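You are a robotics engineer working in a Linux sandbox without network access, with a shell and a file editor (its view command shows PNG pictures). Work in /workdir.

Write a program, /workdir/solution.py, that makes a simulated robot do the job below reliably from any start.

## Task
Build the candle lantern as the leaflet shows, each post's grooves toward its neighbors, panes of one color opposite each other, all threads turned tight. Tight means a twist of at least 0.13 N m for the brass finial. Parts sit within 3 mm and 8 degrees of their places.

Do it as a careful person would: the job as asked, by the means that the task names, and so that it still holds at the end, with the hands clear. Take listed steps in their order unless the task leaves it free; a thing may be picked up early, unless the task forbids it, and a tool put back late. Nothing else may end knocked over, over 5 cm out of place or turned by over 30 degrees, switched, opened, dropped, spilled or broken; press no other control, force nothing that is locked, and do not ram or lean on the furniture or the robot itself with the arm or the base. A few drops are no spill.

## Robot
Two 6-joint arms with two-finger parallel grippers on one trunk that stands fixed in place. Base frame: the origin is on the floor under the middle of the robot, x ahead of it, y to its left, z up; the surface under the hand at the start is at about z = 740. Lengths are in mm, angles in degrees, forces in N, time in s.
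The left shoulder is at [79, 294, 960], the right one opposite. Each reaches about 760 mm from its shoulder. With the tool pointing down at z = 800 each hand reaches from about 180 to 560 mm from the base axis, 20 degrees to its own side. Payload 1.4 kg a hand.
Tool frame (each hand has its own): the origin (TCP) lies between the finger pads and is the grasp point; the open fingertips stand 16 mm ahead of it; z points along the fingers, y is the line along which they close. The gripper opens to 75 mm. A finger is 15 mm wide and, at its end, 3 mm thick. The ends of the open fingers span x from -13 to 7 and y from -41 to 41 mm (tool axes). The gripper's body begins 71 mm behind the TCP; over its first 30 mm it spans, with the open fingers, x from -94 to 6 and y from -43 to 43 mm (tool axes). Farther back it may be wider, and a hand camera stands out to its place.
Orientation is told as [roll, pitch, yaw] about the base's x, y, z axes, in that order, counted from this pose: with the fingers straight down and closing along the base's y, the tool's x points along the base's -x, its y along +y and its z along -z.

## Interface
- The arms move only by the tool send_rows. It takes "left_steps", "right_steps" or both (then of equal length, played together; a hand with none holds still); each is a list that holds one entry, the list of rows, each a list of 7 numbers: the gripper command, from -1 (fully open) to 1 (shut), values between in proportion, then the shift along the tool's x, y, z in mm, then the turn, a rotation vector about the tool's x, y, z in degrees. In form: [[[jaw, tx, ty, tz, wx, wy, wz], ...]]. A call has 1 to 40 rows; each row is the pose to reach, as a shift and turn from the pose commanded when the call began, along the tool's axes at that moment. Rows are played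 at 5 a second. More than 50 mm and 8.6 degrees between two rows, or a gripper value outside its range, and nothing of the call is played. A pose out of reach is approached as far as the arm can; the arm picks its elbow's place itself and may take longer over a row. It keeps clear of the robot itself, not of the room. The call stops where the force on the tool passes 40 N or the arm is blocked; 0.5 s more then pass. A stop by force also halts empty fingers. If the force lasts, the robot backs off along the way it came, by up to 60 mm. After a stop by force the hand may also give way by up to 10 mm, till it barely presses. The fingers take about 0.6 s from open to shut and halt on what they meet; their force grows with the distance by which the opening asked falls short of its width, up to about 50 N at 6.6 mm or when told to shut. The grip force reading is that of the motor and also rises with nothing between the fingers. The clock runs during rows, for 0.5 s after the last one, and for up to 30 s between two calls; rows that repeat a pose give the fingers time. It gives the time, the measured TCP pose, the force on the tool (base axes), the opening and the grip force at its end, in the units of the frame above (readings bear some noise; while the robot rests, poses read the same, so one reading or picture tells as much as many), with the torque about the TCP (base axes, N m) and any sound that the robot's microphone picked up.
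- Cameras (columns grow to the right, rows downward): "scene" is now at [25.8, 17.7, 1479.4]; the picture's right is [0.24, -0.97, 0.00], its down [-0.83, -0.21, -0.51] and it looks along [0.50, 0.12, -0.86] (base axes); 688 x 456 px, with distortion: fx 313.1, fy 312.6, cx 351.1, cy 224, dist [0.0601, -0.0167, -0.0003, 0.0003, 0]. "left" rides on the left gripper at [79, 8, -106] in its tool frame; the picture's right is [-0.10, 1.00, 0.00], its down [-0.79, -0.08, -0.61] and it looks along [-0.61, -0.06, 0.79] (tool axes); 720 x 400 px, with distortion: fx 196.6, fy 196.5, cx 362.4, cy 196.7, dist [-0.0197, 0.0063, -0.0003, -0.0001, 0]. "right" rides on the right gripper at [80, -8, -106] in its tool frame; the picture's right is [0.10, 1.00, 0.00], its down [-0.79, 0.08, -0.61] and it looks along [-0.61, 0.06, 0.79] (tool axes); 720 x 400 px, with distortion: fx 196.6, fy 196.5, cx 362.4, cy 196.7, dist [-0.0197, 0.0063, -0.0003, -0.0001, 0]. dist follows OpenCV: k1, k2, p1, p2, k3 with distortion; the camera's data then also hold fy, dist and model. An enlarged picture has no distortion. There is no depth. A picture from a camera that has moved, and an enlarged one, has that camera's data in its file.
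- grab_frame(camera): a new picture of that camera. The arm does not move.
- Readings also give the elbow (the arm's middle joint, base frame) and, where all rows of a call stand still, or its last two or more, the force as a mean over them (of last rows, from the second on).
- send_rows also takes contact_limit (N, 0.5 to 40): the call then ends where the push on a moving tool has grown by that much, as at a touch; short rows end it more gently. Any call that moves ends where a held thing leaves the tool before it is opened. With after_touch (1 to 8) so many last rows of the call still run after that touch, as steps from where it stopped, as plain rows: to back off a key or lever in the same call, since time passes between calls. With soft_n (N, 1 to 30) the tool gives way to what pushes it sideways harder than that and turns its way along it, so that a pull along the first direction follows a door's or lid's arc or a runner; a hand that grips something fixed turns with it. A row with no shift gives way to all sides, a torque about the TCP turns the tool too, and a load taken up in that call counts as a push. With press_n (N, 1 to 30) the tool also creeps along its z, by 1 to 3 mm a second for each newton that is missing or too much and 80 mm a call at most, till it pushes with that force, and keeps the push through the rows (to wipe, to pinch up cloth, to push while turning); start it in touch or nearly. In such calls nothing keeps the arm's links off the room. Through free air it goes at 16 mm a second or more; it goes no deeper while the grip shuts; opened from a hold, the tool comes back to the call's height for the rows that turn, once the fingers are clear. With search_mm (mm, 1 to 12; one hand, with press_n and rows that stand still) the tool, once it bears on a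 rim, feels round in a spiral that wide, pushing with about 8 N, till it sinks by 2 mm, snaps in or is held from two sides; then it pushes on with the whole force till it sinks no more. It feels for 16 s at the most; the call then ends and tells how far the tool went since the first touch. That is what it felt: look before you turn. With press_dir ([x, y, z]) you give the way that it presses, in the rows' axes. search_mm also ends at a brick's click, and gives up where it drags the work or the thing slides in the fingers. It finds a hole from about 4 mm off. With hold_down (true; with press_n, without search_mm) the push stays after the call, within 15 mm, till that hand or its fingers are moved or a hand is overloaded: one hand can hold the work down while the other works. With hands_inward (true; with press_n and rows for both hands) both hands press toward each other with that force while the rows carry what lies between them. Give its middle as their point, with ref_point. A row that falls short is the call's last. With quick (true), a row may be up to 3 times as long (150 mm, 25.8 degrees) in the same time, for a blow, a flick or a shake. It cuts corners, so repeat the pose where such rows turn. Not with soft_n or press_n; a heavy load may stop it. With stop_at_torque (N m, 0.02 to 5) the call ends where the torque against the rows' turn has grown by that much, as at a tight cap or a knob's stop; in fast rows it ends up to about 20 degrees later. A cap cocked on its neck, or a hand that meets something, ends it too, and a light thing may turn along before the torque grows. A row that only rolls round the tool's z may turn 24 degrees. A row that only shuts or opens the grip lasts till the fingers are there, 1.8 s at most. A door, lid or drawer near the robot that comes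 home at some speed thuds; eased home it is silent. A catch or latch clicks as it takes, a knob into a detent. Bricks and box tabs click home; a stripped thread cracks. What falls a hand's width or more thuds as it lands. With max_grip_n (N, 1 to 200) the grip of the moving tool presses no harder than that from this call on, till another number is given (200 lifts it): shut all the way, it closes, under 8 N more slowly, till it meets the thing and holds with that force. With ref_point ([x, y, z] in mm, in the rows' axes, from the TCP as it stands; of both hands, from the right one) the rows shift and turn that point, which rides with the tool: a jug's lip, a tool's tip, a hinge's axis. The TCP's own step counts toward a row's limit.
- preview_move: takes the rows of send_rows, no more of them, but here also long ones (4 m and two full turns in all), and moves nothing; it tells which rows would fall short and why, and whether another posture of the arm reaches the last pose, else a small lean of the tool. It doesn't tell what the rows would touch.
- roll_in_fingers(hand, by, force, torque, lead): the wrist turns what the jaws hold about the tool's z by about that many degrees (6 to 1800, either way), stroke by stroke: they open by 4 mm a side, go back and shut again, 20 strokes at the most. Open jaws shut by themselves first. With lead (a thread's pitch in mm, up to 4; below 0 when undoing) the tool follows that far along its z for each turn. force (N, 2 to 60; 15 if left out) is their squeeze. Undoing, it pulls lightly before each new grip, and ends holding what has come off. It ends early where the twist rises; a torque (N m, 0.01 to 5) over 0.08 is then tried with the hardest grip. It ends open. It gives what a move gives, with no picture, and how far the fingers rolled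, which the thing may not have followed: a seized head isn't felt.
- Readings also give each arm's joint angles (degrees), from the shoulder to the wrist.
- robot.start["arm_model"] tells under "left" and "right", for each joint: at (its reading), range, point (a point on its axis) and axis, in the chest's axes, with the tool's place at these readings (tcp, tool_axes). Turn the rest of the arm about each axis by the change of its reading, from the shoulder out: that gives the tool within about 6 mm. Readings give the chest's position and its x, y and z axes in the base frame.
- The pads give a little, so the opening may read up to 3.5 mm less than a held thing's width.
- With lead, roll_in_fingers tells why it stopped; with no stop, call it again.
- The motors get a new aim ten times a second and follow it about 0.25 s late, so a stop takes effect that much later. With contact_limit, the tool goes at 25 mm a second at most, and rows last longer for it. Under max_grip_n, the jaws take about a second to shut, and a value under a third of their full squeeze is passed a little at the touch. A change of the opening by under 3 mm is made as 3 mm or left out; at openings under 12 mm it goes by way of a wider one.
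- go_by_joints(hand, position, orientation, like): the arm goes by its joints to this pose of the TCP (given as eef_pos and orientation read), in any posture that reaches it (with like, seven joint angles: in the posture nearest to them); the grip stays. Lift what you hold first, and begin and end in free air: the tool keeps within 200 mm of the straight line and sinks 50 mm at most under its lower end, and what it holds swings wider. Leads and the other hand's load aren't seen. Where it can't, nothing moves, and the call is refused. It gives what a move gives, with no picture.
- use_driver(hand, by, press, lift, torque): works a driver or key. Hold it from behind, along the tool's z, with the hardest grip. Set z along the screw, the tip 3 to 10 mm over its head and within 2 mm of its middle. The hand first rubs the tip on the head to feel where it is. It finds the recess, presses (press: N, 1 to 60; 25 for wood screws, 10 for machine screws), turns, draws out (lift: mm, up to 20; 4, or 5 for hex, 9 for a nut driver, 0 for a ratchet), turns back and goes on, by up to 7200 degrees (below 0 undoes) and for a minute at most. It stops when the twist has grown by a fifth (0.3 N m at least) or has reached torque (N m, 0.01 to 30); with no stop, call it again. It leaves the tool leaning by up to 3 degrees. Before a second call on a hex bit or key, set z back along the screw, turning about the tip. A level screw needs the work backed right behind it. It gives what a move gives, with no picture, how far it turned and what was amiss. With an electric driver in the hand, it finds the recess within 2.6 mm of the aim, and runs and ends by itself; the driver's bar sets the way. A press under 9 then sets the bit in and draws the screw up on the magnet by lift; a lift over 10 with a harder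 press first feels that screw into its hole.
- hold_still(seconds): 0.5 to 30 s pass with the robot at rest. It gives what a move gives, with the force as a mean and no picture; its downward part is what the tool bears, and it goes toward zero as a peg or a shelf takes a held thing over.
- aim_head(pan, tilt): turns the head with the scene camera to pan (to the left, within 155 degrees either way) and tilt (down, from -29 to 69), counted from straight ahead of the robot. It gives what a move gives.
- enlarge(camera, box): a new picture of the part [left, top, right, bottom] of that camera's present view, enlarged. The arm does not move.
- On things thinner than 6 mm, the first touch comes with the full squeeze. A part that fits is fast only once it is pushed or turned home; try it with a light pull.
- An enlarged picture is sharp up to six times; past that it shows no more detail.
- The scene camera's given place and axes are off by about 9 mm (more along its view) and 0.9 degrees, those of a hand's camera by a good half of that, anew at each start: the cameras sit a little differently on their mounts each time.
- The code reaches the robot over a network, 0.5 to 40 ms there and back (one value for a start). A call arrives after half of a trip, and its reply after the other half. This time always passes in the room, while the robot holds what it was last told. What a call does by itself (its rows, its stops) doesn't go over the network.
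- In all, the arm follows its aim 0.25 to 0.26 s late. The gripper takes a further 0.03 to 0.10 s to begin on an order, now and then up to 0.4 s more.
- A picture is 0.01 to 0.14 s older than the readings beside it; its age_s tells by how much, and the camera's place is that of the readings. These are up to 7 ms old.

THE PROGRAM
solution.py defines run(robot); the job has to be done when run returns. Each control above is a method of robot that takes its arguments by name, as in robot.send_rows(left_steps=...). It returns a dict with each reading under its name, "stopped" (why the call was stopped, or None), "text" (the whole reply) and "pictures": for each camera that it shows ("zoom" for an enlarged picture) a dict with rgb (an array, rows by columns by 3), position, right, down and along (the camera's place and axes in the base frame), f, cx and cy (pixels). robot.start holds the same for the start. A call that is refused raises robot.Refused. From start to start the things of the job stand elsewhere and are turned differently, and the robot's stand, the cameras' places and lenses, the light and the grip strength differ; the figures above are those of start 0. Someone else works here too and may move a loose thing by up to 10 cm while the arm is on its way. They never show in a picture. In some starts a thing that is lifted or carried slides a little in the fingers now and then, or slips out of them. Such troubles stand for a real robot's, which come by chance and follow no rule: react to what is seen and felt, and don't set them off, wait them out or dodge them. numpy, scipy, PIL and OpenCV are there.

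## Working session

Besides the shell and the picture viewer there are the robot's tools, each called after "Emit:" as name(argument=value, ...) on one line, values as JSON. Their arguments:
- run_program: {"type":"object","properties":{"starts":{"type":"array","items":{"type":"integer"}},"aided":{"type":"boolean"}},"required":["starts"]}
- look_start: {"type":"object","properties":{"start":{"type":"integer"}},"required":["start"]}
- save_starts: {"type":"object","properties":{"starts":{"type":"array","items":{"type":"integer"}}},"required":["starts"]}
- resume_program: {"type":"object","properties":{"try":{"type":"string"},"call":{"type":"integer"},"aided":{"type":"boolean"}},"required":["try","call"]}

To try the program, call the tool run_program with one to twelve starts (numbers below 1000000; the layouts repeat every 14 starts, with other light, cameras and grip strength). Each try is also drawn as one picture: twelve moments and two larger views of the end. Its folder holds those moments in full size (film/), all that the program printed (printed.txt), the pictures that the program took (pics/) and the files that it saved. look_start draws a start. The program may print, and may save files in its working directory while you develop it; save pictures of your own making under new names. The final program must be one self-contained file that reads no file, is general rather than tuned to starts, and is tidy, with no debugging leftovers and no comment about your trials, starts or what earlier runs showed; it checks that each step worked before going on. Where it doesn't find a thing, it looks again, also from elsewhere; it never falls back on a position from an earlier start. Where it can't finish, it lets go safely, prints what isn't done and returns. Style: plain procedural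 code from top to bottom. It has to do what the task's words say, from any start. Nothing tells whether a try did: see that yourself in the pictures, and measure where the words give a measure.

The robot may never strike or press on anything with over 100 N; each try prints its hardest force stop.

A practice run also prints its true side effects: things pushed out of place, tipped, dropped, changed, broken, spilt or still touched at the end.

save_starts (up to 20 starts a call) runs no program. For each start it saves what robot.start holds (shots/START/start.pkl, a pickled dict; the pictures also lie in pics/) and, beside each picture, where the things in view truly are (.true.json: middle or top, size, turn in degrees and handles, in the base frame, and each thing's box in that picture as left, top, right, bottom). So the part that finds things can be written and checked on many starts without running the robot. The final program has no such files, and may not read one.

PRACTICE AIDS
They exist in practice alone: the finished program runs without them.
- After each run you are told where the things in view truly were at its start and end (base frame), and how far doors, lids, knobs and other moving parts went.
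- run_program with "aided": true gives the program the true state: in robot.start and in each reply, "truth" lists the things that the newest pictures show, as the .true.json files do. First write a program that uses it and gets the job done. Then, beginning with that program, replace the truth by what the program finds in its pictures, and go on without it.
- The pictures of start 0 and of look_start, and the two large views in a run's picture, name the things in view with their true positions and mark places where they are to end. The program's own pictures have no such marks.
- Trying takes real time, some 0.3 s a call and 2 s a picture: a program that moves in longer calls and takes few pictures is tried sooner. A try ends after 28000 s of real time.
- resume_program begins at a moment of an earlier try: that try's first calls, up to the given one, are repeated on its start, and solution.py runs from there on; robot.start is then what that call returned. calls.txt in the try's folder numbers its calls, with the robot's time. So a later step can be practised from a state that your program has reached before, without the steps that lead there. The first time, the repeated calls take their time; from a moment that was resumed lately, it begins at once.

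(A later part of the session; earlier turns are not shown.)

```bash
cd /workdir/src; cat p9_job.py x_dev.py; cat e_pane2.py e_drop.py rs.sh mk.sh tr.sh ed.py sv.py fake.py
```

```text
# ---------------------------------------------------------------- the job

SITE_MIDDLE = np.array([335., 0, TABLE])
TWINS = {'post': QUARTERS[:1], 'frame': QUARTERS, 'pink pane': QUARTERS[::2], 'teal pane': QUARTERS[::2],
         'cup': ANY_TURN, 'candle': ANY_TURN, 'finial': ANY_TURN}


def need(body):
    if not found(body):
        raise Trouble('the %s is not in sight' % body.name)
    return body


def move_best(bodies, goal):
    """Carries the one of these bodies to the goal for which that is easiest. Gives whether there was a way."""
    plans = [(choose(need(body), goal), body) for body in bodies]
    plans = [(plan, body) for plan, body in plans if plan]
    if plans:
        plan, body = min(plans, key=lambda pair: pair[0].cost)
        carry(body, goal, plan)
    return bool(plans)


def footprint(body, T):
    outline = line_points(rim(body.shape.box[:4, :2], 0), 12)[0]
    return apply(T, np.vstack([outline, outline * .5]))


def free_places(body):
    """Some free places on the table within easy reach, clear of the lantern's site, and their costs."""
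    radius = body.shape.radius
    places = WORK_AREA[(room_on_table(WORK_AREA) > radius + 25) & (np.abs(distance_to_arms(WORK_AREA) - 370) < 130)]
    places = places[(np.abs(places - world.site)[:, :2].max(1) > 115 + radius) & (np.abs(places[:, 1]) < 470) & (places[:, 0] > 230)]
    room = floor_points([body]).query(places[:, :2])[0] - radius
    costs = length(places - spot(body)) / 300 + np.maximum(70 - room, 0) / 20 + (np.abs(places[:, 1]) < 130) * (places[:, 0] > world.site[0])
    costs[room < 12] = np.inf
    best = []
    while len(best) < 10 and np.isfinite(costs).any():
        best.append((*places[costs.argmin()], costs.min()))
        costs[length(places - best[-1][:3]) < 40] = np.inf
    best = np.reshape(best, (-1, 4))
    return best[:, :3], best[:, 3]


def set_aside(body):
    """Stands a body on a free part of the table, or a pane in the rack. Gives whether there was a way.

    A fallen part may be let go at a lean from which it rights itself, or else be laid on its side for another grip.
    """
    if body.kind in PANES:
        rack = need(world.bodies['rack'])
        return move_best([body], targets(rack, vacant(SLOT_SEATS, family(rack)[1:])[:, None] @ QUARTERS[::2], RACK_TOP - RACK_FLOOR))
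    places, costs = free_places(body)
    leans = RIGHTING[body.kind].leans if body.fallen else ()
    ways = (LEFT, -LEFT) if body.kind in ROUND else (LEFT, -LEFT, AHEAD, -AHEAD)
    attitudes = np.array([np.eye(3)] + [about(way, lean) for lean in leans for way in ways])
    turns = about(UP, yaw_of(where(body)) + ALL_ROUND[::2])[:, None] @ attitudes
    poses = pose(places[:, None, None], turns) @ pose(-body.shape.middle)
    poses = raised(poses, TABLE - (poses[..., 2, :3] @ np.vstack(body.shape.solids).T).min(-1) - poses[..., 2, 3])
    outward = unit((places - [min(map(shoulder, SIDE), key=lambda s: length(s - p)) for p in places]) * (1, 1, 0))
    awkward = np.maximum((poses[..., :3, 2] * outward[:, None, None]).sum(-1), 0)
    return len(places) and move_best([body], targets(None, poses, costs=costs[:, None, None] + lean_of(poses) / 15 + 2 * awkward * (lean_of(poses) > 60)))


def insist(done, text, *bodies):
    if not done:
        raise Trouble('there is no way to ' + text % tuple(b.name for b in bodies), *bodies[:1])


def choose_site():
    """A place for the base that both arms reach well and where few things have to make room."""
    base = world.bodies['base']
    sites = SITE_MIDDLE + np.stack(np.meshgrid(np.arange(-35, 90, 10), np.arange(-80, 81, 10), 0), -1).reshape(-1, 3)
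    costs = (length(sites - SITE_MIDDLE) / 70) ** 2 + 100. * (room_on_table(footprint(base, pose(sites))).min(-1) < 12)
    for body in things():
        if body.parent is None and found(body) and body is not base:
            gap = site_gap(body, sites)
            if body.kind in ROUND + ('frame',):
                costs += 1.5 * (gap < 30)
            else:
                costs += 100. * (gap < 15) + (np.maximum(110 - gap, 0) / 50) ** 2
    return sites[costs.argmin()]


def site_gap(body, sites):
    return np.abs(footprint(body, where(body)) - sites[..., None, :])[..., :2].max(-1).min(-1) - 70


def stand_base():
    """Brings the base to where both arms reach it, square to the robot."""
    base = need(world.bodies['base'])
    if length(spot(base) - world.site) < 25 and abs(wrap(yaw_of(where(base)), 90)) < 7:
        return False
    for body in things(*ROUND, 'frame'):
        if found(body) and body.parent is None and site_gap(body, world.site) < 25:
            insist(set_aside(body), 'set the %s aside', body)
            return True
    insist(move_best([base], targets(None, pose(world.site) @ QUARTERS)), 'move the %s', base)
    return True


def in_lantern(*kinds):
    return [b for b in things(*kinds) if b.parent is world.bodies['base']]


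def seated(body, seat):
    miss = miss_of(body, world.bodies['base'], seat @ TWINS[body.kind][np.abs(wrap(yaw_of(inverse(seat @ TWINS[body.kind]) @ body.local))).argmin()])
    sunk = 8 * (body.kind == 'finial')
    return length(miss[:2]) < 2.6 and -2.2 - sunk < miss[2] < 2.2 and length(miss[3:5]) < 5 and abs(miss[5]) < 6


def vacant(seats, parts):
    return np.array([seat for seat in seats if all(length(b.local[:2, 3] - seat[:2, 3]) > 30 for b in parts)]).reshape(-1, 4, 4)


def fit_parts(kind, seats=None):
    """Sets the next part of this kind into one of the seats."""
    base, seats = need(world.bodies['base']), SEATS[kind] if seats is None else seats
    right = [b for b in in_lantern(kind) if any(seated(b, seat) for seat in seats)]
    if len(right) == len(things(kind)):
        return False
    loose = [need(b) for b in things(kind) if not any(b is r for r in right)]
    loose = [b for b in loose if b.parent is base or b.fallen] or loose
    if not move_best(loose, targets(base, vacant(seats, right)[:, None] @ TWINS[kind], ENTRY[kind])):
        bring_nearer(loose[0])
    return True


def bring_nearer(body):
    if body.parent is world.bodies['rack']:
        drag_rack()
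    else:
        insist(set_aside(body), 'reach the %s', body)


def fit_posts():
    """Puts the next post on a rod, or turns one that is on its rod until its grooves face its neighbours."""
    base, posts = need(world.bodies['base']), in_lantern('post')
    for post in posts:
        seat = SEATS['post'][length(SEATS['post'][:, :2, 3] - post.local[:2, 3]).argmin()]
        if not seated(post, seat):
            turns = np.array([0.] if abs(wrap(yaw_of(seat) - yaw_of(post.local))) < 135 else [0., 90, -90])
            insist(move_best([post], targets(base, seat @ upright(yaw=turns), 8, 2. * (turns != 0), True)), 'turn the %s', post)
            return True
    loose = [need(b) for b in things('post') if b.parent is not base]
    if loose and not move_best(loose, targets(base, vacant(SEATS['post'], posts)[:, None] @ QUARTERS, ENTRY['post'], (0, 3, 4, 3))):
        bring_nearer(loose[0])
    return bool(loose)


def fit_panes(kind):
    """Panes of one colour go opposite each other."""
    sides = SEATS[kind]
    for pane in in_lantern(*PANES)[:1]:
        side = length(sides[:, :2, 3] - pane.local[:2, 3]).argmin()
        sides = sides[(side + (pane.kind != kind)) % 2::2]
    return fit_parts(kind, sides)


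def rack_goal(ends, costs):
    """Those of the poses to which the rack can be dragged straight without touching anything."""
    rack = world.bodies['rack']
    ways = where(rack) @ from_six(to_six(inverse(where(rack)) @ ends)[:, None] * np.linspace(.2, 1, 5)[:, None])
    points = footprint(rack, ways)
    gaps = floor_points([rack]).query(points[..., :2], distance_upper_bound=50)[0].min(-1)
    free = (gaps > np.linspace(4, 14, 5)).all(-1) & (room_on_table(points).min((1, 2)) > 5)
    best = np.argsort(np.where(free, costs, np.inf))[:min(free.sum(), 40)]
    return targets(None, ends[best], 0, costs[best], True)


def drag_rack():
    """Drags the rack just so far that its panes are within reach."""
    rack = world.bodies['rack']
    if world.rack_home is None:
        world.rack_home = where(rack)
    moves = world.random.uniform(-1, 1, (3000, 3)) * (300, 300, 65) * world.random.uniform(.15, 1, (3000, 1))
    ends = upright(spot(rack) + moves * (1, 1, 0), yaw_of(where(rack)) + moves[:, 2])
    costs, tilts = length(moves * (1, 1, 2)) / 100, np.array([0, 15, 30, 40, 50])
    grasps = pinches([(0, 0, PANE_HEIGHT - 12)], (0, 180), tilts, 0)
    for pane in family(rack)[1:]:
        picks = ends[:, None] @ pane.local @ grasps
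        picks = np.stack([picks, raised(picks, 45)], -3)
        costs += np.min([(strain(hand, picks) + np.repeat(tilts, 2) / 100).min(-1) for hand in SIDE], 0) / 2
    insist(move_best([rack], rack_goal(ends[np.isfinite(costs)], costs[np.isfinite(costs)])), 'draw the %s nearer', rack)


def return_rack():
    if world.rack_home is None:
        return False
    rack = need(world.bodies['rack'])
    miss = miss_of(rack, None, world.rack_home)
    if length(miss[:2]) < 32 and abs(miss[5]) < 16:
        return False
    moves = world.random.uniform(-1, 1, (200, 3)) * (16, 16, 9)
    ends = world.rack_home @ upright(moves * (1, 1, 0), moves[:, 2])
    insist(move_best([rack], rack_goal(ends, length(moves) / 30)), 'push the %s back', rack)
    return True


def tighten_finials():
    loose = [finial for finial in in_lantern('finial') if not finial.tight]
    if loose:
        screw_down(loose[0])
    return bool(loose)


def prepare():
    first_survey()
    world.rack_home = None
    for hand in SIDE:
        calibrate(hand)
    resurvey()
    world.site = choose_site()


STEPS = [('stand the base within reach', stand_base),
         ('set the cup into the recess', fit_parts, 'cup'),
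         ('stand the candle in the cup', fit_parts, 'candle'),
         ('slide the posts onto the rods', fit_posts),
         ('slide in the pink panes', fit_panes, 'pink pane'),
         ('slide in the teal panes', fit_panes, 'teal pane'),
         ('put the rack back', return_rack),
         ('lay on the top frame', fit_parts, 'frame'),
         ('put on the finials', fit_parts, 'finial'),
         ('turn the finials tight', tighten_finials)]


def finish_carrying():
    """Brings a load that is still in a hand to its goal. One that keeps giving trouble is set down and inspected."""
    for hand, arm in world.arms.items():
        load = load_of(hand)
        if load:
            arm.tries += 1
            if arm.tries > 2 or not move_best([load], arm.goal):
                load.fallen = load.kind in RESTING
                insist(set_aside(load), 'set the %s down', load)
            return True
    return False


def tidy_up():
    """Stands a fallen part up again. Panes are picked up when their turn comes."""
    return any(set_aside(body) for body in standing() if body.fallen and body.kind not in PANES)


def persist(step, *arguments):
    """Repeats a step until it has nothing left to do. A step gives True when it has acted."""
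    troubles, suspects = 0, []
    for _ in range(50):
        try:
            if suspects:
                regroup(suspects.pop())
            if not (finish_carrying() or tidy_up() or step(*arguments)):
                return
        except Trouble as trouble:
            troubles, suspects = troubles + 1, [trouble.suspect]
            if troubles > 11:
                raise
            print('Trying again:', trouble)
    raise Trouble('the step does not come to an end')


def clear_hands():
    """Puts down what the hands still hold and swings them aside."""
    for hand in SIDE:
        for action in (back_out, put_down, park):
            try:
                action(hand)
            except Trouble as trouble:
                print('The %s hand:' % hand, trouble)


def put_down(hand):
    if load_of(hand):
        set_aside(load_of(hand))


def run(robot):
    begin(robot)
    undone = [text for text, *_ in STEPS]
    try:
        prepare()
        for _, step, *arguments in STEPS:
            persist(step, *arguments)
            undone.pop(0)
    except Trouble as trouble:
        print('Giving up: %s. Not done: %s.' % (trouble, '; '.join(undone)))
    clear_hands()


# ---- dev hooks
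import pickle, time, os
cv2.setNumThreads(1)
np.set_printoptions(precision=1, suppress=True, linewidth=200)
LOG = []; STATES = {}; DEV = Record(calls=0, t0=time.time(), pics=[], out=None)
def say(*a):
    if DEV.out: DEV.out.write('%4d %4.0fs ' % (DEV.calls, world.reply['clock']) + ' '.join(map(str, a)) + '\n'); DEV.out.flush()
def state():
    return pickle.dumps(dict(bodies={n: (b.kind, b.local, b.parent and b.parent.name, {k: v for k, v in vars(b).items() if k not in ('name', 'kind', 'local', 'parent', 'shape')}) for n, b in world.bodies.items()},
        arms={h: {k: (vars(v) if k == 'errors' else v) for k, v in vars(a).items() if k not in ('body', 'grip')} for h, a in world.arms.items()},
        lenses={c: vars(l) for c, l in world.lenses.items()}, reply={a: v for a, v in world.reply.items() if a not in ('pictures', 'text', 'truth')},
        rest={k: v for k, v in vars(world).items() if k not in ('bodies', 'arms', 'lenses', 'reply', 'robot', 'last', 'note', 'truth')}))
def restore(s):
    s = pickle.loads(s); world.bodies = {}; vars(world).update(s['rest']); world.reply = s['reply']; world.lenses = {c: Record(**l) for c, l in s['lenses'].items()}
    for n, (k, T, p, x) in s['bodies'].items(): vars(add_body(n, k, T)).update(x)
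    for n, (k, T, p, x) in s['bodies'].items(): world.bodies[n].parent = p and world.bodies[p]
    world.arms = {h: Record(**dict(a, errors=Record(**a['errors'])), body=world.bodies[h + ' hand'], grip=world.bodies[h + ' grip']) for h, a in s['arms'].items()}
    note_readings()
_command = command
def command(name, **k):
    r = _command(name, **k); DEV.calls += 1
    if DEV.calls > getattr(DEV, 'last_call', 1e9): raise KeyError('enough')
    if 'truth' in r:
        fresh = r['truth']; world.truth = fresh + [t for t in getattr(world, 'truth', []) if DEV.calls - t.get('call', 0) < 6 and all(t['centre'] != u['centre'] for u in fresh)]
        for t in fresh: t['call'] = DEV.calls
    if name == 'enlarge':
        p = r['pictures']['zoom']; DEV.pics.append(dict({a: p[a] for a in ('f', 'cx', 'cy', 'position', 'right', 'down', 'along')}, cam=k['camera'], rgb=cv2.imencode('.jpg', p['rgb'], [1, 93])[1]))
    else:
        snd = [l for l in r['text'].splitlines() if not l.startswith(('left_', 'right_', 'clock', 'chest', 'head', 'stopped')) and 'joints allow' not in l]
        if r['stopped'] or snd: say('   STOP', (r['stopped'] or '').split('(')[0][8:] + 'touch' if 'as was asked' in (r['stopped'] or '') else r['stopped'], snd or '', *[world.arms[h].force for h in SIDE if h + '_steps' in k])
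    return r
def traced(name, before=None, after=None, keep=False):
    f = globals()[name]
    def g(*a, **k):
        if before: say(name, *before(*a, **k))
        st, n, calls = keep and state(), len(DEV.pics), DEV.calls
< truncated lines 327-349 >
... DEV.goal = (goal, plan.target); STATES[DEV.calls] = state()
    return body.name, plan.hand, 'tilt %.0f cost %.1f' % (np.degrees(np.arccos(np.clip(-plan.grasp[2, 2], -1, 1))), plan.cost), 'to', to_six(plan.target), 'real %d' % (time.time() - DEV.t0)
def dev_start():
    DEV.out = open('trace.txt', 'w')
    traced('look', None, dev_look, True); traced('carry', dev_carry); traced('regroup', lambda s: (s and s.name, STATES.__setitem__(DEV.calls, state()) or ''))
    traced('find', None, lambda r, p, b: (b.name, spot(b), '%.2f' % DEV.fit.overall)); traced('watch', None, lambda r, h, p, a, q=None, ignore=(): (h, 'dist %.0f along %.2f' % (length(spot(world.bodies[h]) - p.mean(0)), abs(a @ (spot(world.bodies[h]) - p.mean(0))) / length(spot(world.bodies[h]) - p.mean(0))))); traced('resurvey', None, None, True)
    traced('feel_way', None, lambda r, h, T, s, l: ('left %.1f' % r, world.arms[h].force)); traced('take', None, lambda r, b, p: ('width', world.arms[p.hand].opening))
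    traced('calibrate', None, lambda r, h: (world.arms[h].errors.values,)); traced('travel'); traced('felt_twist', None, lambda r, h, n: ('%.2f' % r, 'grip', world.reply[h + '_finger_force'])); traced('screw_down', lambda f: (f.name, STATES.__setitem__(DEV.calls, state()) or '')); traced('seek_from_above', lambda l: ([b.name for b in l],)); hunt_hooks()
    traced('persist', lambda step, *a: (step.__name__, STATES.__setitem__(DEV.calls, state()) or ''))
    for n, a in globals().get('MORE', {}).items(): traced(n, *a)
TRUTH = {}
def pack(p): return dict(cam=p.camera.name, f=p.f, cx=p.centre[0], cy=p.centre[1], rgb=cv2.imencode('.jpg', np.clip(p.rgb, 0, 255).astype(np.uint8), [1, 93])[1])
def true_near(body):
    key = {'candle': 'pillar', 'post': 'grooved', 'finial': 'finial'}.get(body.kind, body.kind)
    c = [t for t in getattr(world, 'truth', []) if key in t['name'] and 'holder' not in t['name'] and (key != 'cup' or 'pillar' not in t['name'])]
    m = middle_of(body.kind, where(body)) if found(body) else None
    c = [t for t in c if t['tilt'] > 4] or c if m is None else sorted(c, key=lambda t: length(m - t['centre']))[:1]
    return [(t['centre'], t['yaw'], t['tilt']) for t in c]
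def hunt_hooks():
    global recognise, find_lost, likeliest
    r0, f0, l0 = recognise, find_lost, likeliest
    def likeliest(pictures, body, *a):
        DEV.guesses = g = l0(pictures, body, *a)
        say('   likeliest', body.name, len(pictures), g.scores.round(2).tolist(), *[np.append(middle_of(body.kind, T), lean_of(T)).round() for T in g.poses[:3]]); return g
    def recognise(pictures, body, T):
        e = dict(f='recognise', call=DEV.calls, body=body.name, T=T, state=state(), pics=[pack(p) for p in pictures], truth=getattr(world, 'truth', None)); LOG.append(e)
        r = r0(pictures, body, T); e['after'] = state()
        say('  recognise', body.name, r, *([middle_of(body.kind, where(body)), 'lean %.0f' % lean_of(where(body)), 'fallen' * int(body.fallen), body.parent and body.parent.name, 'score %.2f' % DEV.guesses.score(where(body))] if r else []), 'TRUE', true_near(body)); return r
    def find_lost(picture, lost):
        LOG.append(dict(f='find_lost', call=DEV.calls, lost=[b.name for b in lost], state=state(), pics=[pack(picture)], truth=getattr(world, 'truth', None)))
        say('  find_lost', picture.camera.name, [(b.name, true_near(b)) for b in lost if not found(b)]); f0(picture, lost)
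def dump():
    STATES[DEV.calls] = state()
    pickle.dump(dict(log=LOG, states=STATES), open('log.pkl', 'wb')); import resource; say('END real %d cpu %d MB %d' % (time.time() - DEV.t0, time.process_time(), resource.getrusage(0).ru_maxrss // 1024))
_astray = astray
def astray(hand, aim):
    r = _astray(hand, aim)
    if r: say('   ASTRAY', to_six(inverse(aim) @ read_pose(hand)), solve_joints(hand, aim), world.arms[hand].readings, [l for l in world.reply['text'].splitlines() if not l.startswith(('left_', 'right_', 'clock', 'chest', 'head'))])
    return r
_run = run
def run(robot):
    dev_start()
    try: _run(robot)
    except Exception as e:
        import traceback; say('CRASH', traceback.format_exc()); print('CRASH', repr(e)[:200])
    finally: dump()
def from_truth(t):
    g = lambda n: [x for x in t if n in x['name']]
    at = lambda x, z=0: upright([x['centre'][0], x['centre'][1], TABLE + z], x['yaw'])
    for n in ('base', 'frame', 'cup', 'pillar'):
        for x in g(n): add_body(n.replace('pillar', 'candle'), n.replace('pillar', 'candle'), at(x))
    for i, x in enumerate(g('finial')): add_body('finial %d' % i, 'finial', at(x))
    for n, par, z in (('grooved', 'holder', 12), ('pane', 'rack', 8)):
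        if not g(n): continue
        p = add_body(par, par, upright([*np.mean([x['centre'] for x in g(n)], 0)[:2], TABLE], g(n)[0]['yaw']))
        for i, x in enumerate(g(n)):
            k = 'post' if n == 'grooved' else x['name']
            b = add_body('%s %d' % (k, i), k, at(x, z)); attach(b, p)
            if z == 8: y = min(SLOTS, key=lambda y: abs(y - b.local[1, 3])); b.local = pose((0, y, 8), about([1, 0, 0], -2.2 * np.sign(b.local[1, 3] - y)))
def draw(picture, bodies=None, scale=1, pixels=4):
    im = cv2.resize(np.clip(picture.rgb, 0, 255).astype(np.uint8), None, fx=scale, fy=scale, interpolation=cv2.INTER_CUBIC); faces = blockers(picture)
    for b in bodies or things():
        seen, n = edges_in(picture, b, faces, pixels)
        for x, y in np.round((project(picture, seen) + .5) * scale - .5).astype(int): im[y, x] = (0, 255, 255) if 'teal' not in b.kind else (255, 0, 0)
    return im
def shot(name, points, cams=('left', 'right', 'scene'), pad=16):
    for c in cams:
        if c == 'scene' or in_view(c, hand_pose(c), points).any():
            cv2.imwrite('shot_%s_%s.jpg' % (name, c), draw(snap(c, points, pad), standing())[..., ::-1])
def truth_of(key): return [(t['centre'], t['yaw'], t['tilt']) for t in getattr(world, 'truth', []) if key in t['name']]
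def tips(point, yaw, tilt): return tool(point, yaw, tilt) @ pose((-5 * np.sign(tilt), 0, -16))
def exp():
    pane, base, hand = world.bodies['pane 2'], world.bodies['base'], 'left'; arm = world.arms[hand]
    say('base', to_six(where(base)))
    mid = middle_of(pane.kind, where(pane)); T = tips((*mid[:2], TABLE + 5), 0, 10)
    set_jaws(hand, 60); travel(hand, joints_for(hand, raised(T, 50))); look(hand, pane); say('pane', middle_of(pane.kind, where(pane)), truth_of('teal'))
    start = where(pane); mid = middle_of(pane.kind, start); T = tips((*mid[:2], TABLE + 5), 0, 10)
    slide_to(hand, raised(T, 10)); say('left', feel_way(hand, raised(T, -5), 1.5, 3), hand_pose(hand)[2, 3] - T[2, 3], arm.force)
    wall = min(where(base) @ QUARTERS @ pose((0, 70, 0)), key=lambda W: length(W[:3, 3] - mid))
    goal = wall @ pose((0, 6, 0)); now = upright((*start[:2, 3], TABLE), bearing(start[:3, 2]) - 90)
    for g in (upright((330, 140, TABLE), 25), goal):
        way = between(now, g, 8, 3) @ inverse(now) @ aim_of(hand)
        r = play(hand, joints_for(hand, way), press_n=4, press_dir=(aim_of(hand)[:3, :3].T @ -UP).tolist())
        say('drag', r, arm.force, hand_pose(hand)[2, 3] - T[2, 3], world.reply['text'].splitlines()[-3:]); put(pane, g @ inverse(now) @ where(pane)); now = g
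        shot('b%d' % DEV.calls, corners_of([pane]), ['scene'], 8); say('want', middle_of(pane.kind, where(pane)), yaw_of(g), truth_of('teal'))
    slide_to(hand, raised(aim_of(hand), 40)); arm.rests = 0; settle(hand); look(hand, pane); say('pane', to_six(inverse(wall) @ where(pane)))
STEPS[:] = [('x', exp)]
def persist(step): step()
def clear_hands(): pass
# practice: let go of loads at random moments, and run the steps in an order of their own
DROP = Record(at=None, rng=None, chance=.6, limit=1500, count={})
_play = play
def play(hand, joints, **options):
    load = load_of(hand)
    if load and DROP.at is not None and not np.isnan(joints).any():
        n = int((DROP.at - world.reply['clock']) / .2)
        if n < len(joints):
            if n > 0 and _play(hand, joints[:n], **options): return 'stopped'
            DROP.at = None; say('DROP', load.name, spot(load)); set_jaws(hand, HANDLING[load.kind].width + 9, 2); set_jaws(hand, 0, 1); rest(); return 'the held thing left the tool'
    return _play(hand, joints, **options)
_take = take
def take(body, plan):
    DROP.at = None; r = _take(body, plan)
    if body.kind in RESTING and not body.fallen and DROP.count.get(body.name, 0) < DROP.most.get(body.kind, 1) and DROP.rng.uniform() < DROP.chance and body.parent is not None and not world.arms[plan.hand].goal.direct:
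        DROP.count[body.name] = DROP.count.get(body.name, 0) + 1; DROP.at = world.reply['clock'] + DROP.rng.uniform(1.5, 8)
    return r
_persist = persist
def persist(step, *a):
    try: _persist(step, *a)
    except Trouble as t: say('GAVE UP', t); clear_hands()
_regroup = regroup
def regroup(s):
    if time.time() - DEV.t0 > DROP.limit: raise KeyError('time')
    _regroup(s)
_carry = carry
def carry(*a):
    if time.time() - DEV.t0 > DROP.limit: raise KeyError('time')
    _carry(*a)
_begin = begin
def begin(robot):
    _begin(robot); seed = int(abs(sum(robot.start['left_eef_pos']) + 3 * sum(robot.start['right_eef_pos'])) * 10); DROP.rng = np.random.default_rng(seed)
    DROP.most = dict(cup=2, candle=2, frame=1); DROP.chance = .9; S = list(STEPS)
    try:
        with open('/tmp/order_%d' % os.getpid(), 'w'): pass
        import fcntl
        with open('/workdir/order.txt', 'r+') as f:
            fcntl.flock(f, fcntl.LOCK_EX); k = int(f.read() or 0); f.seek(0); f.write('%3d' % (k + 1))
    except OSError: k = seed
    STEPS[1:] = [S[i] for i in [(1, 2, 8, 3), (3, 1, 2), (8, 2, 1), (2, 1, 3), (3, 8), (8, 3)][k % 6]]; say('ORDER', k)
# rs.sh run start call [exp.py] : build a solution.py that resumes from a logged state
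cat > /tmp/e_resume.py <<P
def begin(robot):
    d = pickle.load(open('/workdir/runs/$(printf %03d $1)_start$2/log.pkl', 'rb')); world.robot = robot
    restore(d['states'].get($3) or [e for e in d['log'] if e['call'] == $3][0]['state']); DEV.calls = $3
    for a in world.arms.values():
        for k, v in dict(goal=None, tries=0).items(): vars(a).setdefault(k, v)
def prepare(): pass
P
[ -n "$4" ] && cat $4 >> /tmp/e_resume.py
sh mk.sh /tmp/e_resume.py
cd /workdir/src; cat p[0-9]*.py x_dev.py $1 > ../solution.py; python3 -m py_compile ../solution.py
# tr.sh run start... : short trace
r=$1; shift
for s in "$@"; do echo "== $s"; grep -E "DROP|TROUBLE|recognise|carry [a-z]+ ?[a-z0-9]* ?[0-9]? (left|right)|END|GAVE|seek|ASTRAY|CRASH|STOP [^i]*(force|blocked)" /workdir/runs/${r}_start$s/trace.txt | grep -v "carry TROUBLE\|travel TROUBLE.*slipped\|take TROUBLE.*not where\|KeyError" | python3 -c "
import sys,re
last=None
for l in sys.stdin:
    l=re.sub(r' +',' ',l.rstrip()); l=re.sub(r'\.0\b','',l); l=re.sub(r'(\d)\.\d*(?=[ \]])',r'\1',l) if 'carry' in l else l; l=re.sub(r' real \d+$','',l)
    k=re.sub(r'[\d.]+','',l.split('TRUE')[0])+l.split('TRUE')[-1][:30]*('TRUE' in l)
    if k!=last: print(l[:150])
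    last=k
"; done
def sub(f,a,b):
    f='/workdir/src/'+f; s=open(f).read(); assert a in s,(f,a); open(f,'w').write(s.replace(a,b,1))
def redef(f,name,text):
    import re
    f='/workdir/src/'+f; s=open(f).read(); m=re.search(r'^def %s\(.*?(?=^\S|\Z)'%name,s,re.S|re.M) 
    m=re.search(r'^def %s\(.*?\n(?=\n\n\S|\n*\Z)'%name,s,re.S|re.M); assert m,name
    open(f,'w').write(s[:m.start()]+text.strip('\n')+'\n'+s[m.end():])
# sv.py run pattern [cols]: sheet of saved shots -> v/p.png
import sys,glob,cv2; sys.path.insert(0,'/workdir/dev')
from vw import sheet
fs=[f for p in sys.argv[2].split(',') for f in sorted(glob.glob('/workdir/runs/%03d_start*/shot_%s*.jpg'%(int(sys.argv[1]),p)))]; print([f.split('shot_')[1] for f in fs])
sheet([cv2.imread(f)[...,::-1].copy() for f in fs],'p',int(sys.argv[3]) if len(sys.argv)>3 else 2)
import pickle, json, glob
def lib(extra=''):
    src = ''.join(open(f).read() for f in sorted(glob.glob('/workdir/src/p[0-9]*.py'))) + open('/workdir/src/x_dev.py').read() + extra
    open('/tmp/lib.py', 'w').write(src); return compile(src, '/tmp/lib.py', 'exec')
class Fake:
    "kinematic stand-in for the robot"
    class Refused(Exception): pass
    def __init__(s, n, g):
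        s.g = g; s.start = pickle.load(open(f'/workdir/shots/{n}/start.pkl', 'rb')); s.r = {k: v for k, v in s.start.items() if k != 'pictures'}
        s.start['truth'] = json.load(open(f'/workdir/shots/{n}/pics/000_scene.true.json'))['things']; s.rows = 0
    def send_rows(s, **k):
        g = s.g; np = g['np']
        for h in ('left', 'right'):
            if h + '_steps' in k:
                rows = np.array(k[h + '_steps'][0]); s.rows += len(rows); P = g['from_six'](np.vstack([np.zeros(6), rows[:, 1:]])); d = g['to_six'](g['inverse'](P[:-1]) @ P[1:])
                m = 3 if k.get('quick') else 1
                assert g['length'](d[:, :3]).max() < 50 * m and g['length'](d[:, 3:]).max() < 8.6 * m
                T = g['world'].arms[h].aim @ P[-1]
                s.r[h + '_eef_pos'] = T[:3, 3].tolist(); s.r[h + '_orientation'] = g['Rotation'].from_matrix(T[:3, :3] @ g['FINGERS_DOWN']).as_euler('xyz', degrees=True).tolist()
                s.r[h + '_grip_width'] = (1 - rows[-1, 0]) * 37.5 if rows[-1, 0] < 1 else getattr(s, 'grip', 0); s.r['clock'] += .5 + .2 * len(rows)
        return dict(s.r, stopped=None)
import sys; sys.path.insert(0, '/workdir/dev')
from vw import sheet
import cv2, numpy as np
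np.set_printoptions(precision=2, suppress=True, linewidth=170)
def load(run, start):
    d = pickle.load(open(f'/workdir/runs/{run:03d}_start{start}/log.pkl', 'rb'))
    for p in d['log']: p['rgb'] = cv2.imdecode(p['rgb'], 1)
    return d
class Rec:
    def __init__(s, d): s.start = d['start']
class Crop:
    "serves scene enlargements from logged 6x tiles"
    class Refused(Exception): pass
    def __init__(s, d, g):
        s.g = g; L = d['log']; s.T = [p for p in L if p['tag'] == 'tile']; s.r = dict(L[0]['r']); s.start = dict(d['start'], **s.r); s.full = L[0]; s.n = 0
        s.truth = max([p['truth'] for p in L[:25]], key=len)
    def aim_head(s, **k): return s.r
    hold_still = aim_head
    def enlarge(s, camera, box):
        s.n += 1; lens = s.g['world'].lenses[camera]; u = (np.reshape(box, (2, 2)) - lens.centre) / lens.f; u = np.array([[u[i, 0], u[j, 1]] for i in (0, 1) for j in (0, 1)])
        u = u / (1 + lens.k1 * (u ** 2).sum(1, keepdims=True) * .9); lo, hi = u.min(0), u.max(0); f = min(np.array([688, 452]) / (hi - lo)); c = np.array([344, 226]) - (lo + hi) / 2 * f
        im = np.zeros((452, 688, 3), np.uint8)
        for t in [s.full] + s.T:
            k = f / t['f']; src = cv2.GaussianBlur(t['rgb'], (0, 0), .35 / k) if k < .7 else t['rgb']
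            cv2.warpAffine(src, np.array([[k, 0, c[0] - k * t['cx']], [0, k, c[1] - k * t['cy']]]), (688, 452), im, borderMode=cv2.BORDER_TRANSPARENT)
        return dict(pictures=dict(zoom=dict(s.full, rgb=im, f=f, cx=c[0], cy=c[1])))
```

```bash
cd /workdir/src; sed -n 28,62p x_dev.py | cut -c1-420; cat t_p.py t_n.py; cat e_pane0.py e_pane1.py
```

```text
    if name == 'enlarge':
        p = r['pictures']['zoom']; DEV.pics.append(dict({a: p[a] for a in ('f', 'cx', 'cy', 'position', 'right', 'down', 'along')}, cam=k['camera'], rgb=cv2.imencode('.jpg', p['rgb'], [1, 93])[1]))
    else:
        snd = [l for l in r['text'].splitlines() if not l.startswith(('left_', 'right_', 'clock', 'chest', 'head', 'stopped')) and 'joints allow' not in l]
        if r['stopped'] or snd: say('   STOP', (r['stopped'] or '').split('(')[0][8:] + 'touch' if 'as was asked' in (r['stopped'] or '') else r['stopped'], snd or '', *[world.arms[h].force for h in SIDE if h + '_steps' in k])
    return r
def traced(name, before=None, after=None, keep=False):
    f = globals()[name]
    def g(*a, **k):
        if before: say(name, *before(*a, **k))
        st, n, calls = keep and state(), len(DEV.pics), DEV.calls
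        try:
            r = f(*a, **k)
            if after: say('  ' + name, *after(r, *a, **k))
            return r
        except Trouble as t:
            say('  ' + name, 'TROUBLE', t); raise
        finally:
            if keep: LOG.append(dict(f=name, call=calls, args=[getattr(x, 'name', x if isinstance(x, str) else None) for x in a], state=st, pics=DEV.pics[n:], after=state()))
    globals()[name] = g
def dev_look(r, hand, subject):
    res = DEV.fit; arm = world.arms[hand]; load = load_of(hand); o = [hand[0], 'n%d' % len(r)]
    for b in {id(x): x for x in (load, subject and lineage(subject)[-1], subject) if x}.values(): o.append('%s %.2f/%d' % (b.name, res.share[b.name], res.count[b.name]))
    o += ['drift %.1f/%.1f' % tuple(length(to_six(inverse(tool_at0(hand)) @ hand_pose(hand)).reshape(2, 3))), 'off %.1f' % length(read_pose(hand)[:3, 3] - arm.aim[:3, 3])]
    if load: o += ['slide', to_six(arm.grip.local)]
    if load and getattr(DEV, 'goal', None): o += ['miss', miss_of(load, DEV.goal[0].parent, DEV.goal[1])]
    elif subject: o += ['at', to_six(subject.local)]
    return o
_fit = fit
def fit(*a, **k):
    DEV.fit = _fit(*a, **k); return DEV.fit
def tool_at0(hand): return arm_errors(hand, world.arms[hand].errors.values).root @ chain(hand, world.arms[hand].joints)[0]
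def dev_carry(body, goal, plan):
    DEV.goal = (goal, plan.target); STATES[DEV.calls] = state()
    return body.name, plan.hand, 'tilt %.0f cost %.1f' % (np.degrees(np.arccos(np.clip(-plan.grasp[2, 2], -1, 1))), plan.cost), 'to', to_six(plan.target), 'real %d' % (time.time() - DEV.t0)
# show logged looks: t_p.py run start call [call...]
from fake import *
exec(lib())
def pics_of(e):
    return [as_picture(p['cam'], dict(p, rgb=cv2.imdecode(p['rgb'],1))) for p in e['pics']]
if __name__=='__main__':
    ims=[]
    for a in sys.argv[1:]:
        run,S,c=map(int,a.split(':'))
        d=pickle.load(open(f'/workdir/runs/{run:03d}_start{S}/log.pkl','rb'))
        e=min([e for e in d['log'] if e['f']=='look'],key=lambda e:abs(e['call']+3-c)); restore(e['after'])
        for p in pics_of(e): ims.append(draw(p,[b for b in things() if found(b)]))
    sheet(ims,'p',2)
# dry run of the planning on all layouts with a kinematic robot and perfect sight
from fake import *
exec(lib()); command=_command
settle=lambda h:None; look=lambda h,s:None; face_grooves=lambda p,b:0; rest=lambda s=.5:None; resurvey=lambda s=None:None
_sj=set_jaws
def set_jaws(h,o,rows=1,**k):
    _sj(h,o,rows,**k)
    if o==0: world.robot.grip=HANDLING[world.next.kind].width; world.robot.r[h+'_grip_width']=world.robot.grip; world.reply=world.robot.r; note_readings()
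_carry=carry
def carry(body,goal,plan):
    world.next=body; g=plan.grasp; world.o+=' %s:%s%d/%.0f%s'%(body.kind[:2],plan.hand[0],np.degrees(np.arccos(-g[2,2]+1e-9*np.sign(g[2,2]))),plan.cost,'*' if goal.direct else '' if goal.parent else '^'); _carry(body,goal,plan); body.local=plan.target
_watch=watch
def watch(h,p,a,q=None,ignore=()):
    _watch(h,p,a,q,ignore); v=spot(world.bodies[h])-p.mean(0); world.o+='(%d %.1f)'%(length(v),abs(a@v)/length(v))
def regroup(s): raise SystemError
def screw_down(f):
    p=plan_strokes(f); world.o+=' %s%d'%(p.hand[0],p.angle); f.tight=True
import resource
for S in map(int,sys.argv[1:]):
    R=Fake(S,globals()); begin(R); t=time.time(); from_truth(R.start['truth']); world.o=''
    world.table=ConvexHull(rectangle(350,600,560,50) if S!=8 else np.array([(285,-35),(700,380),(1000,0),(400,-700),(150,-500)])).equations
    if S==8: world.table=pickle.loads(pickle.load(open('/tmp/s36.pkl','rb')))['rest']['table']
    for n in ('frame','cup','candle'):
        if n not in world.bodies: add_body(n,n,upright((420,-380,740)))
    try:
        for h in SIDE: park(h)
        world.rack_home=None; world.site=choose_site()
        for _,step,*a in STEPS: persist(step,*a)
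    except SystemError as e: world.o+=' FAIL '
    print('L%d'%S,world.site[:2],'%ds'%(time.time()-t),'sim %d'%R.r['clock'],'%dMB'%(resource.getrusage(0).ru_maxrss//1024),world.o,flush=True)
def exp():
    resurvey(); pane = world.bodies['pane 1']; say('pane', where(pane).round(1), [(b.name, spot(b), yaw_of(where(b)).round()) for b in standing() if b.parent is None])
    shot('a', corners_of(standing()))
STEPS[:] = [('x', exp)]
def persist(step): step()
def clear_hands(): pass
def exp():
    while stand_base(): pass
    base = world.bodies['base']
    for n in ('candle', 'cup'): pass
    for k, (x, y, yaw) in enumerate([(20, 150, 0)]):
        panes = [p for p in things(*PANES) if p.parent is world.bodies['rack']]
        while fit_parts('cup'): pass
        while fit_parts('candle'): pass
        T = upright(spot(base) + (x, y, 0), yaw)
        plans = [(choose(p, targets(None, T @ QUARTERS[::2])), p) for p in panes]; plan, pane = min([q for q in plans if q[0]], key=lambda q: q[0].cost); hand = plan.hand
        world.arms[hand].goal = targets(None, T[None]); h = take(pane, plan); slide_to(hand, raised(aim_of(hand), h), 6)
        travel(hand, joints_for(hand, raised(plan.target, 40) @ grasp_of(hand)))
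        lean = pose(T[:3, 3]) @ pose(axes=about(-AHEAD, 20)) @ pose(-T[:3, 3])
        slide_to(hand, raised(lean @ plan.target, 3) @ grasp_of(hand), 6); set_jaws(hand, 60, 2); lose(pane)
        slide_to(hand, raised(aim_of(hand), 60)); resurvey(); say('pane', where(pane).round(2))
    shot('a', corners_of(standing()))
STEPS[:] = [('x', exp)]
def persist(step): step()
def clear_hands(): pass
```

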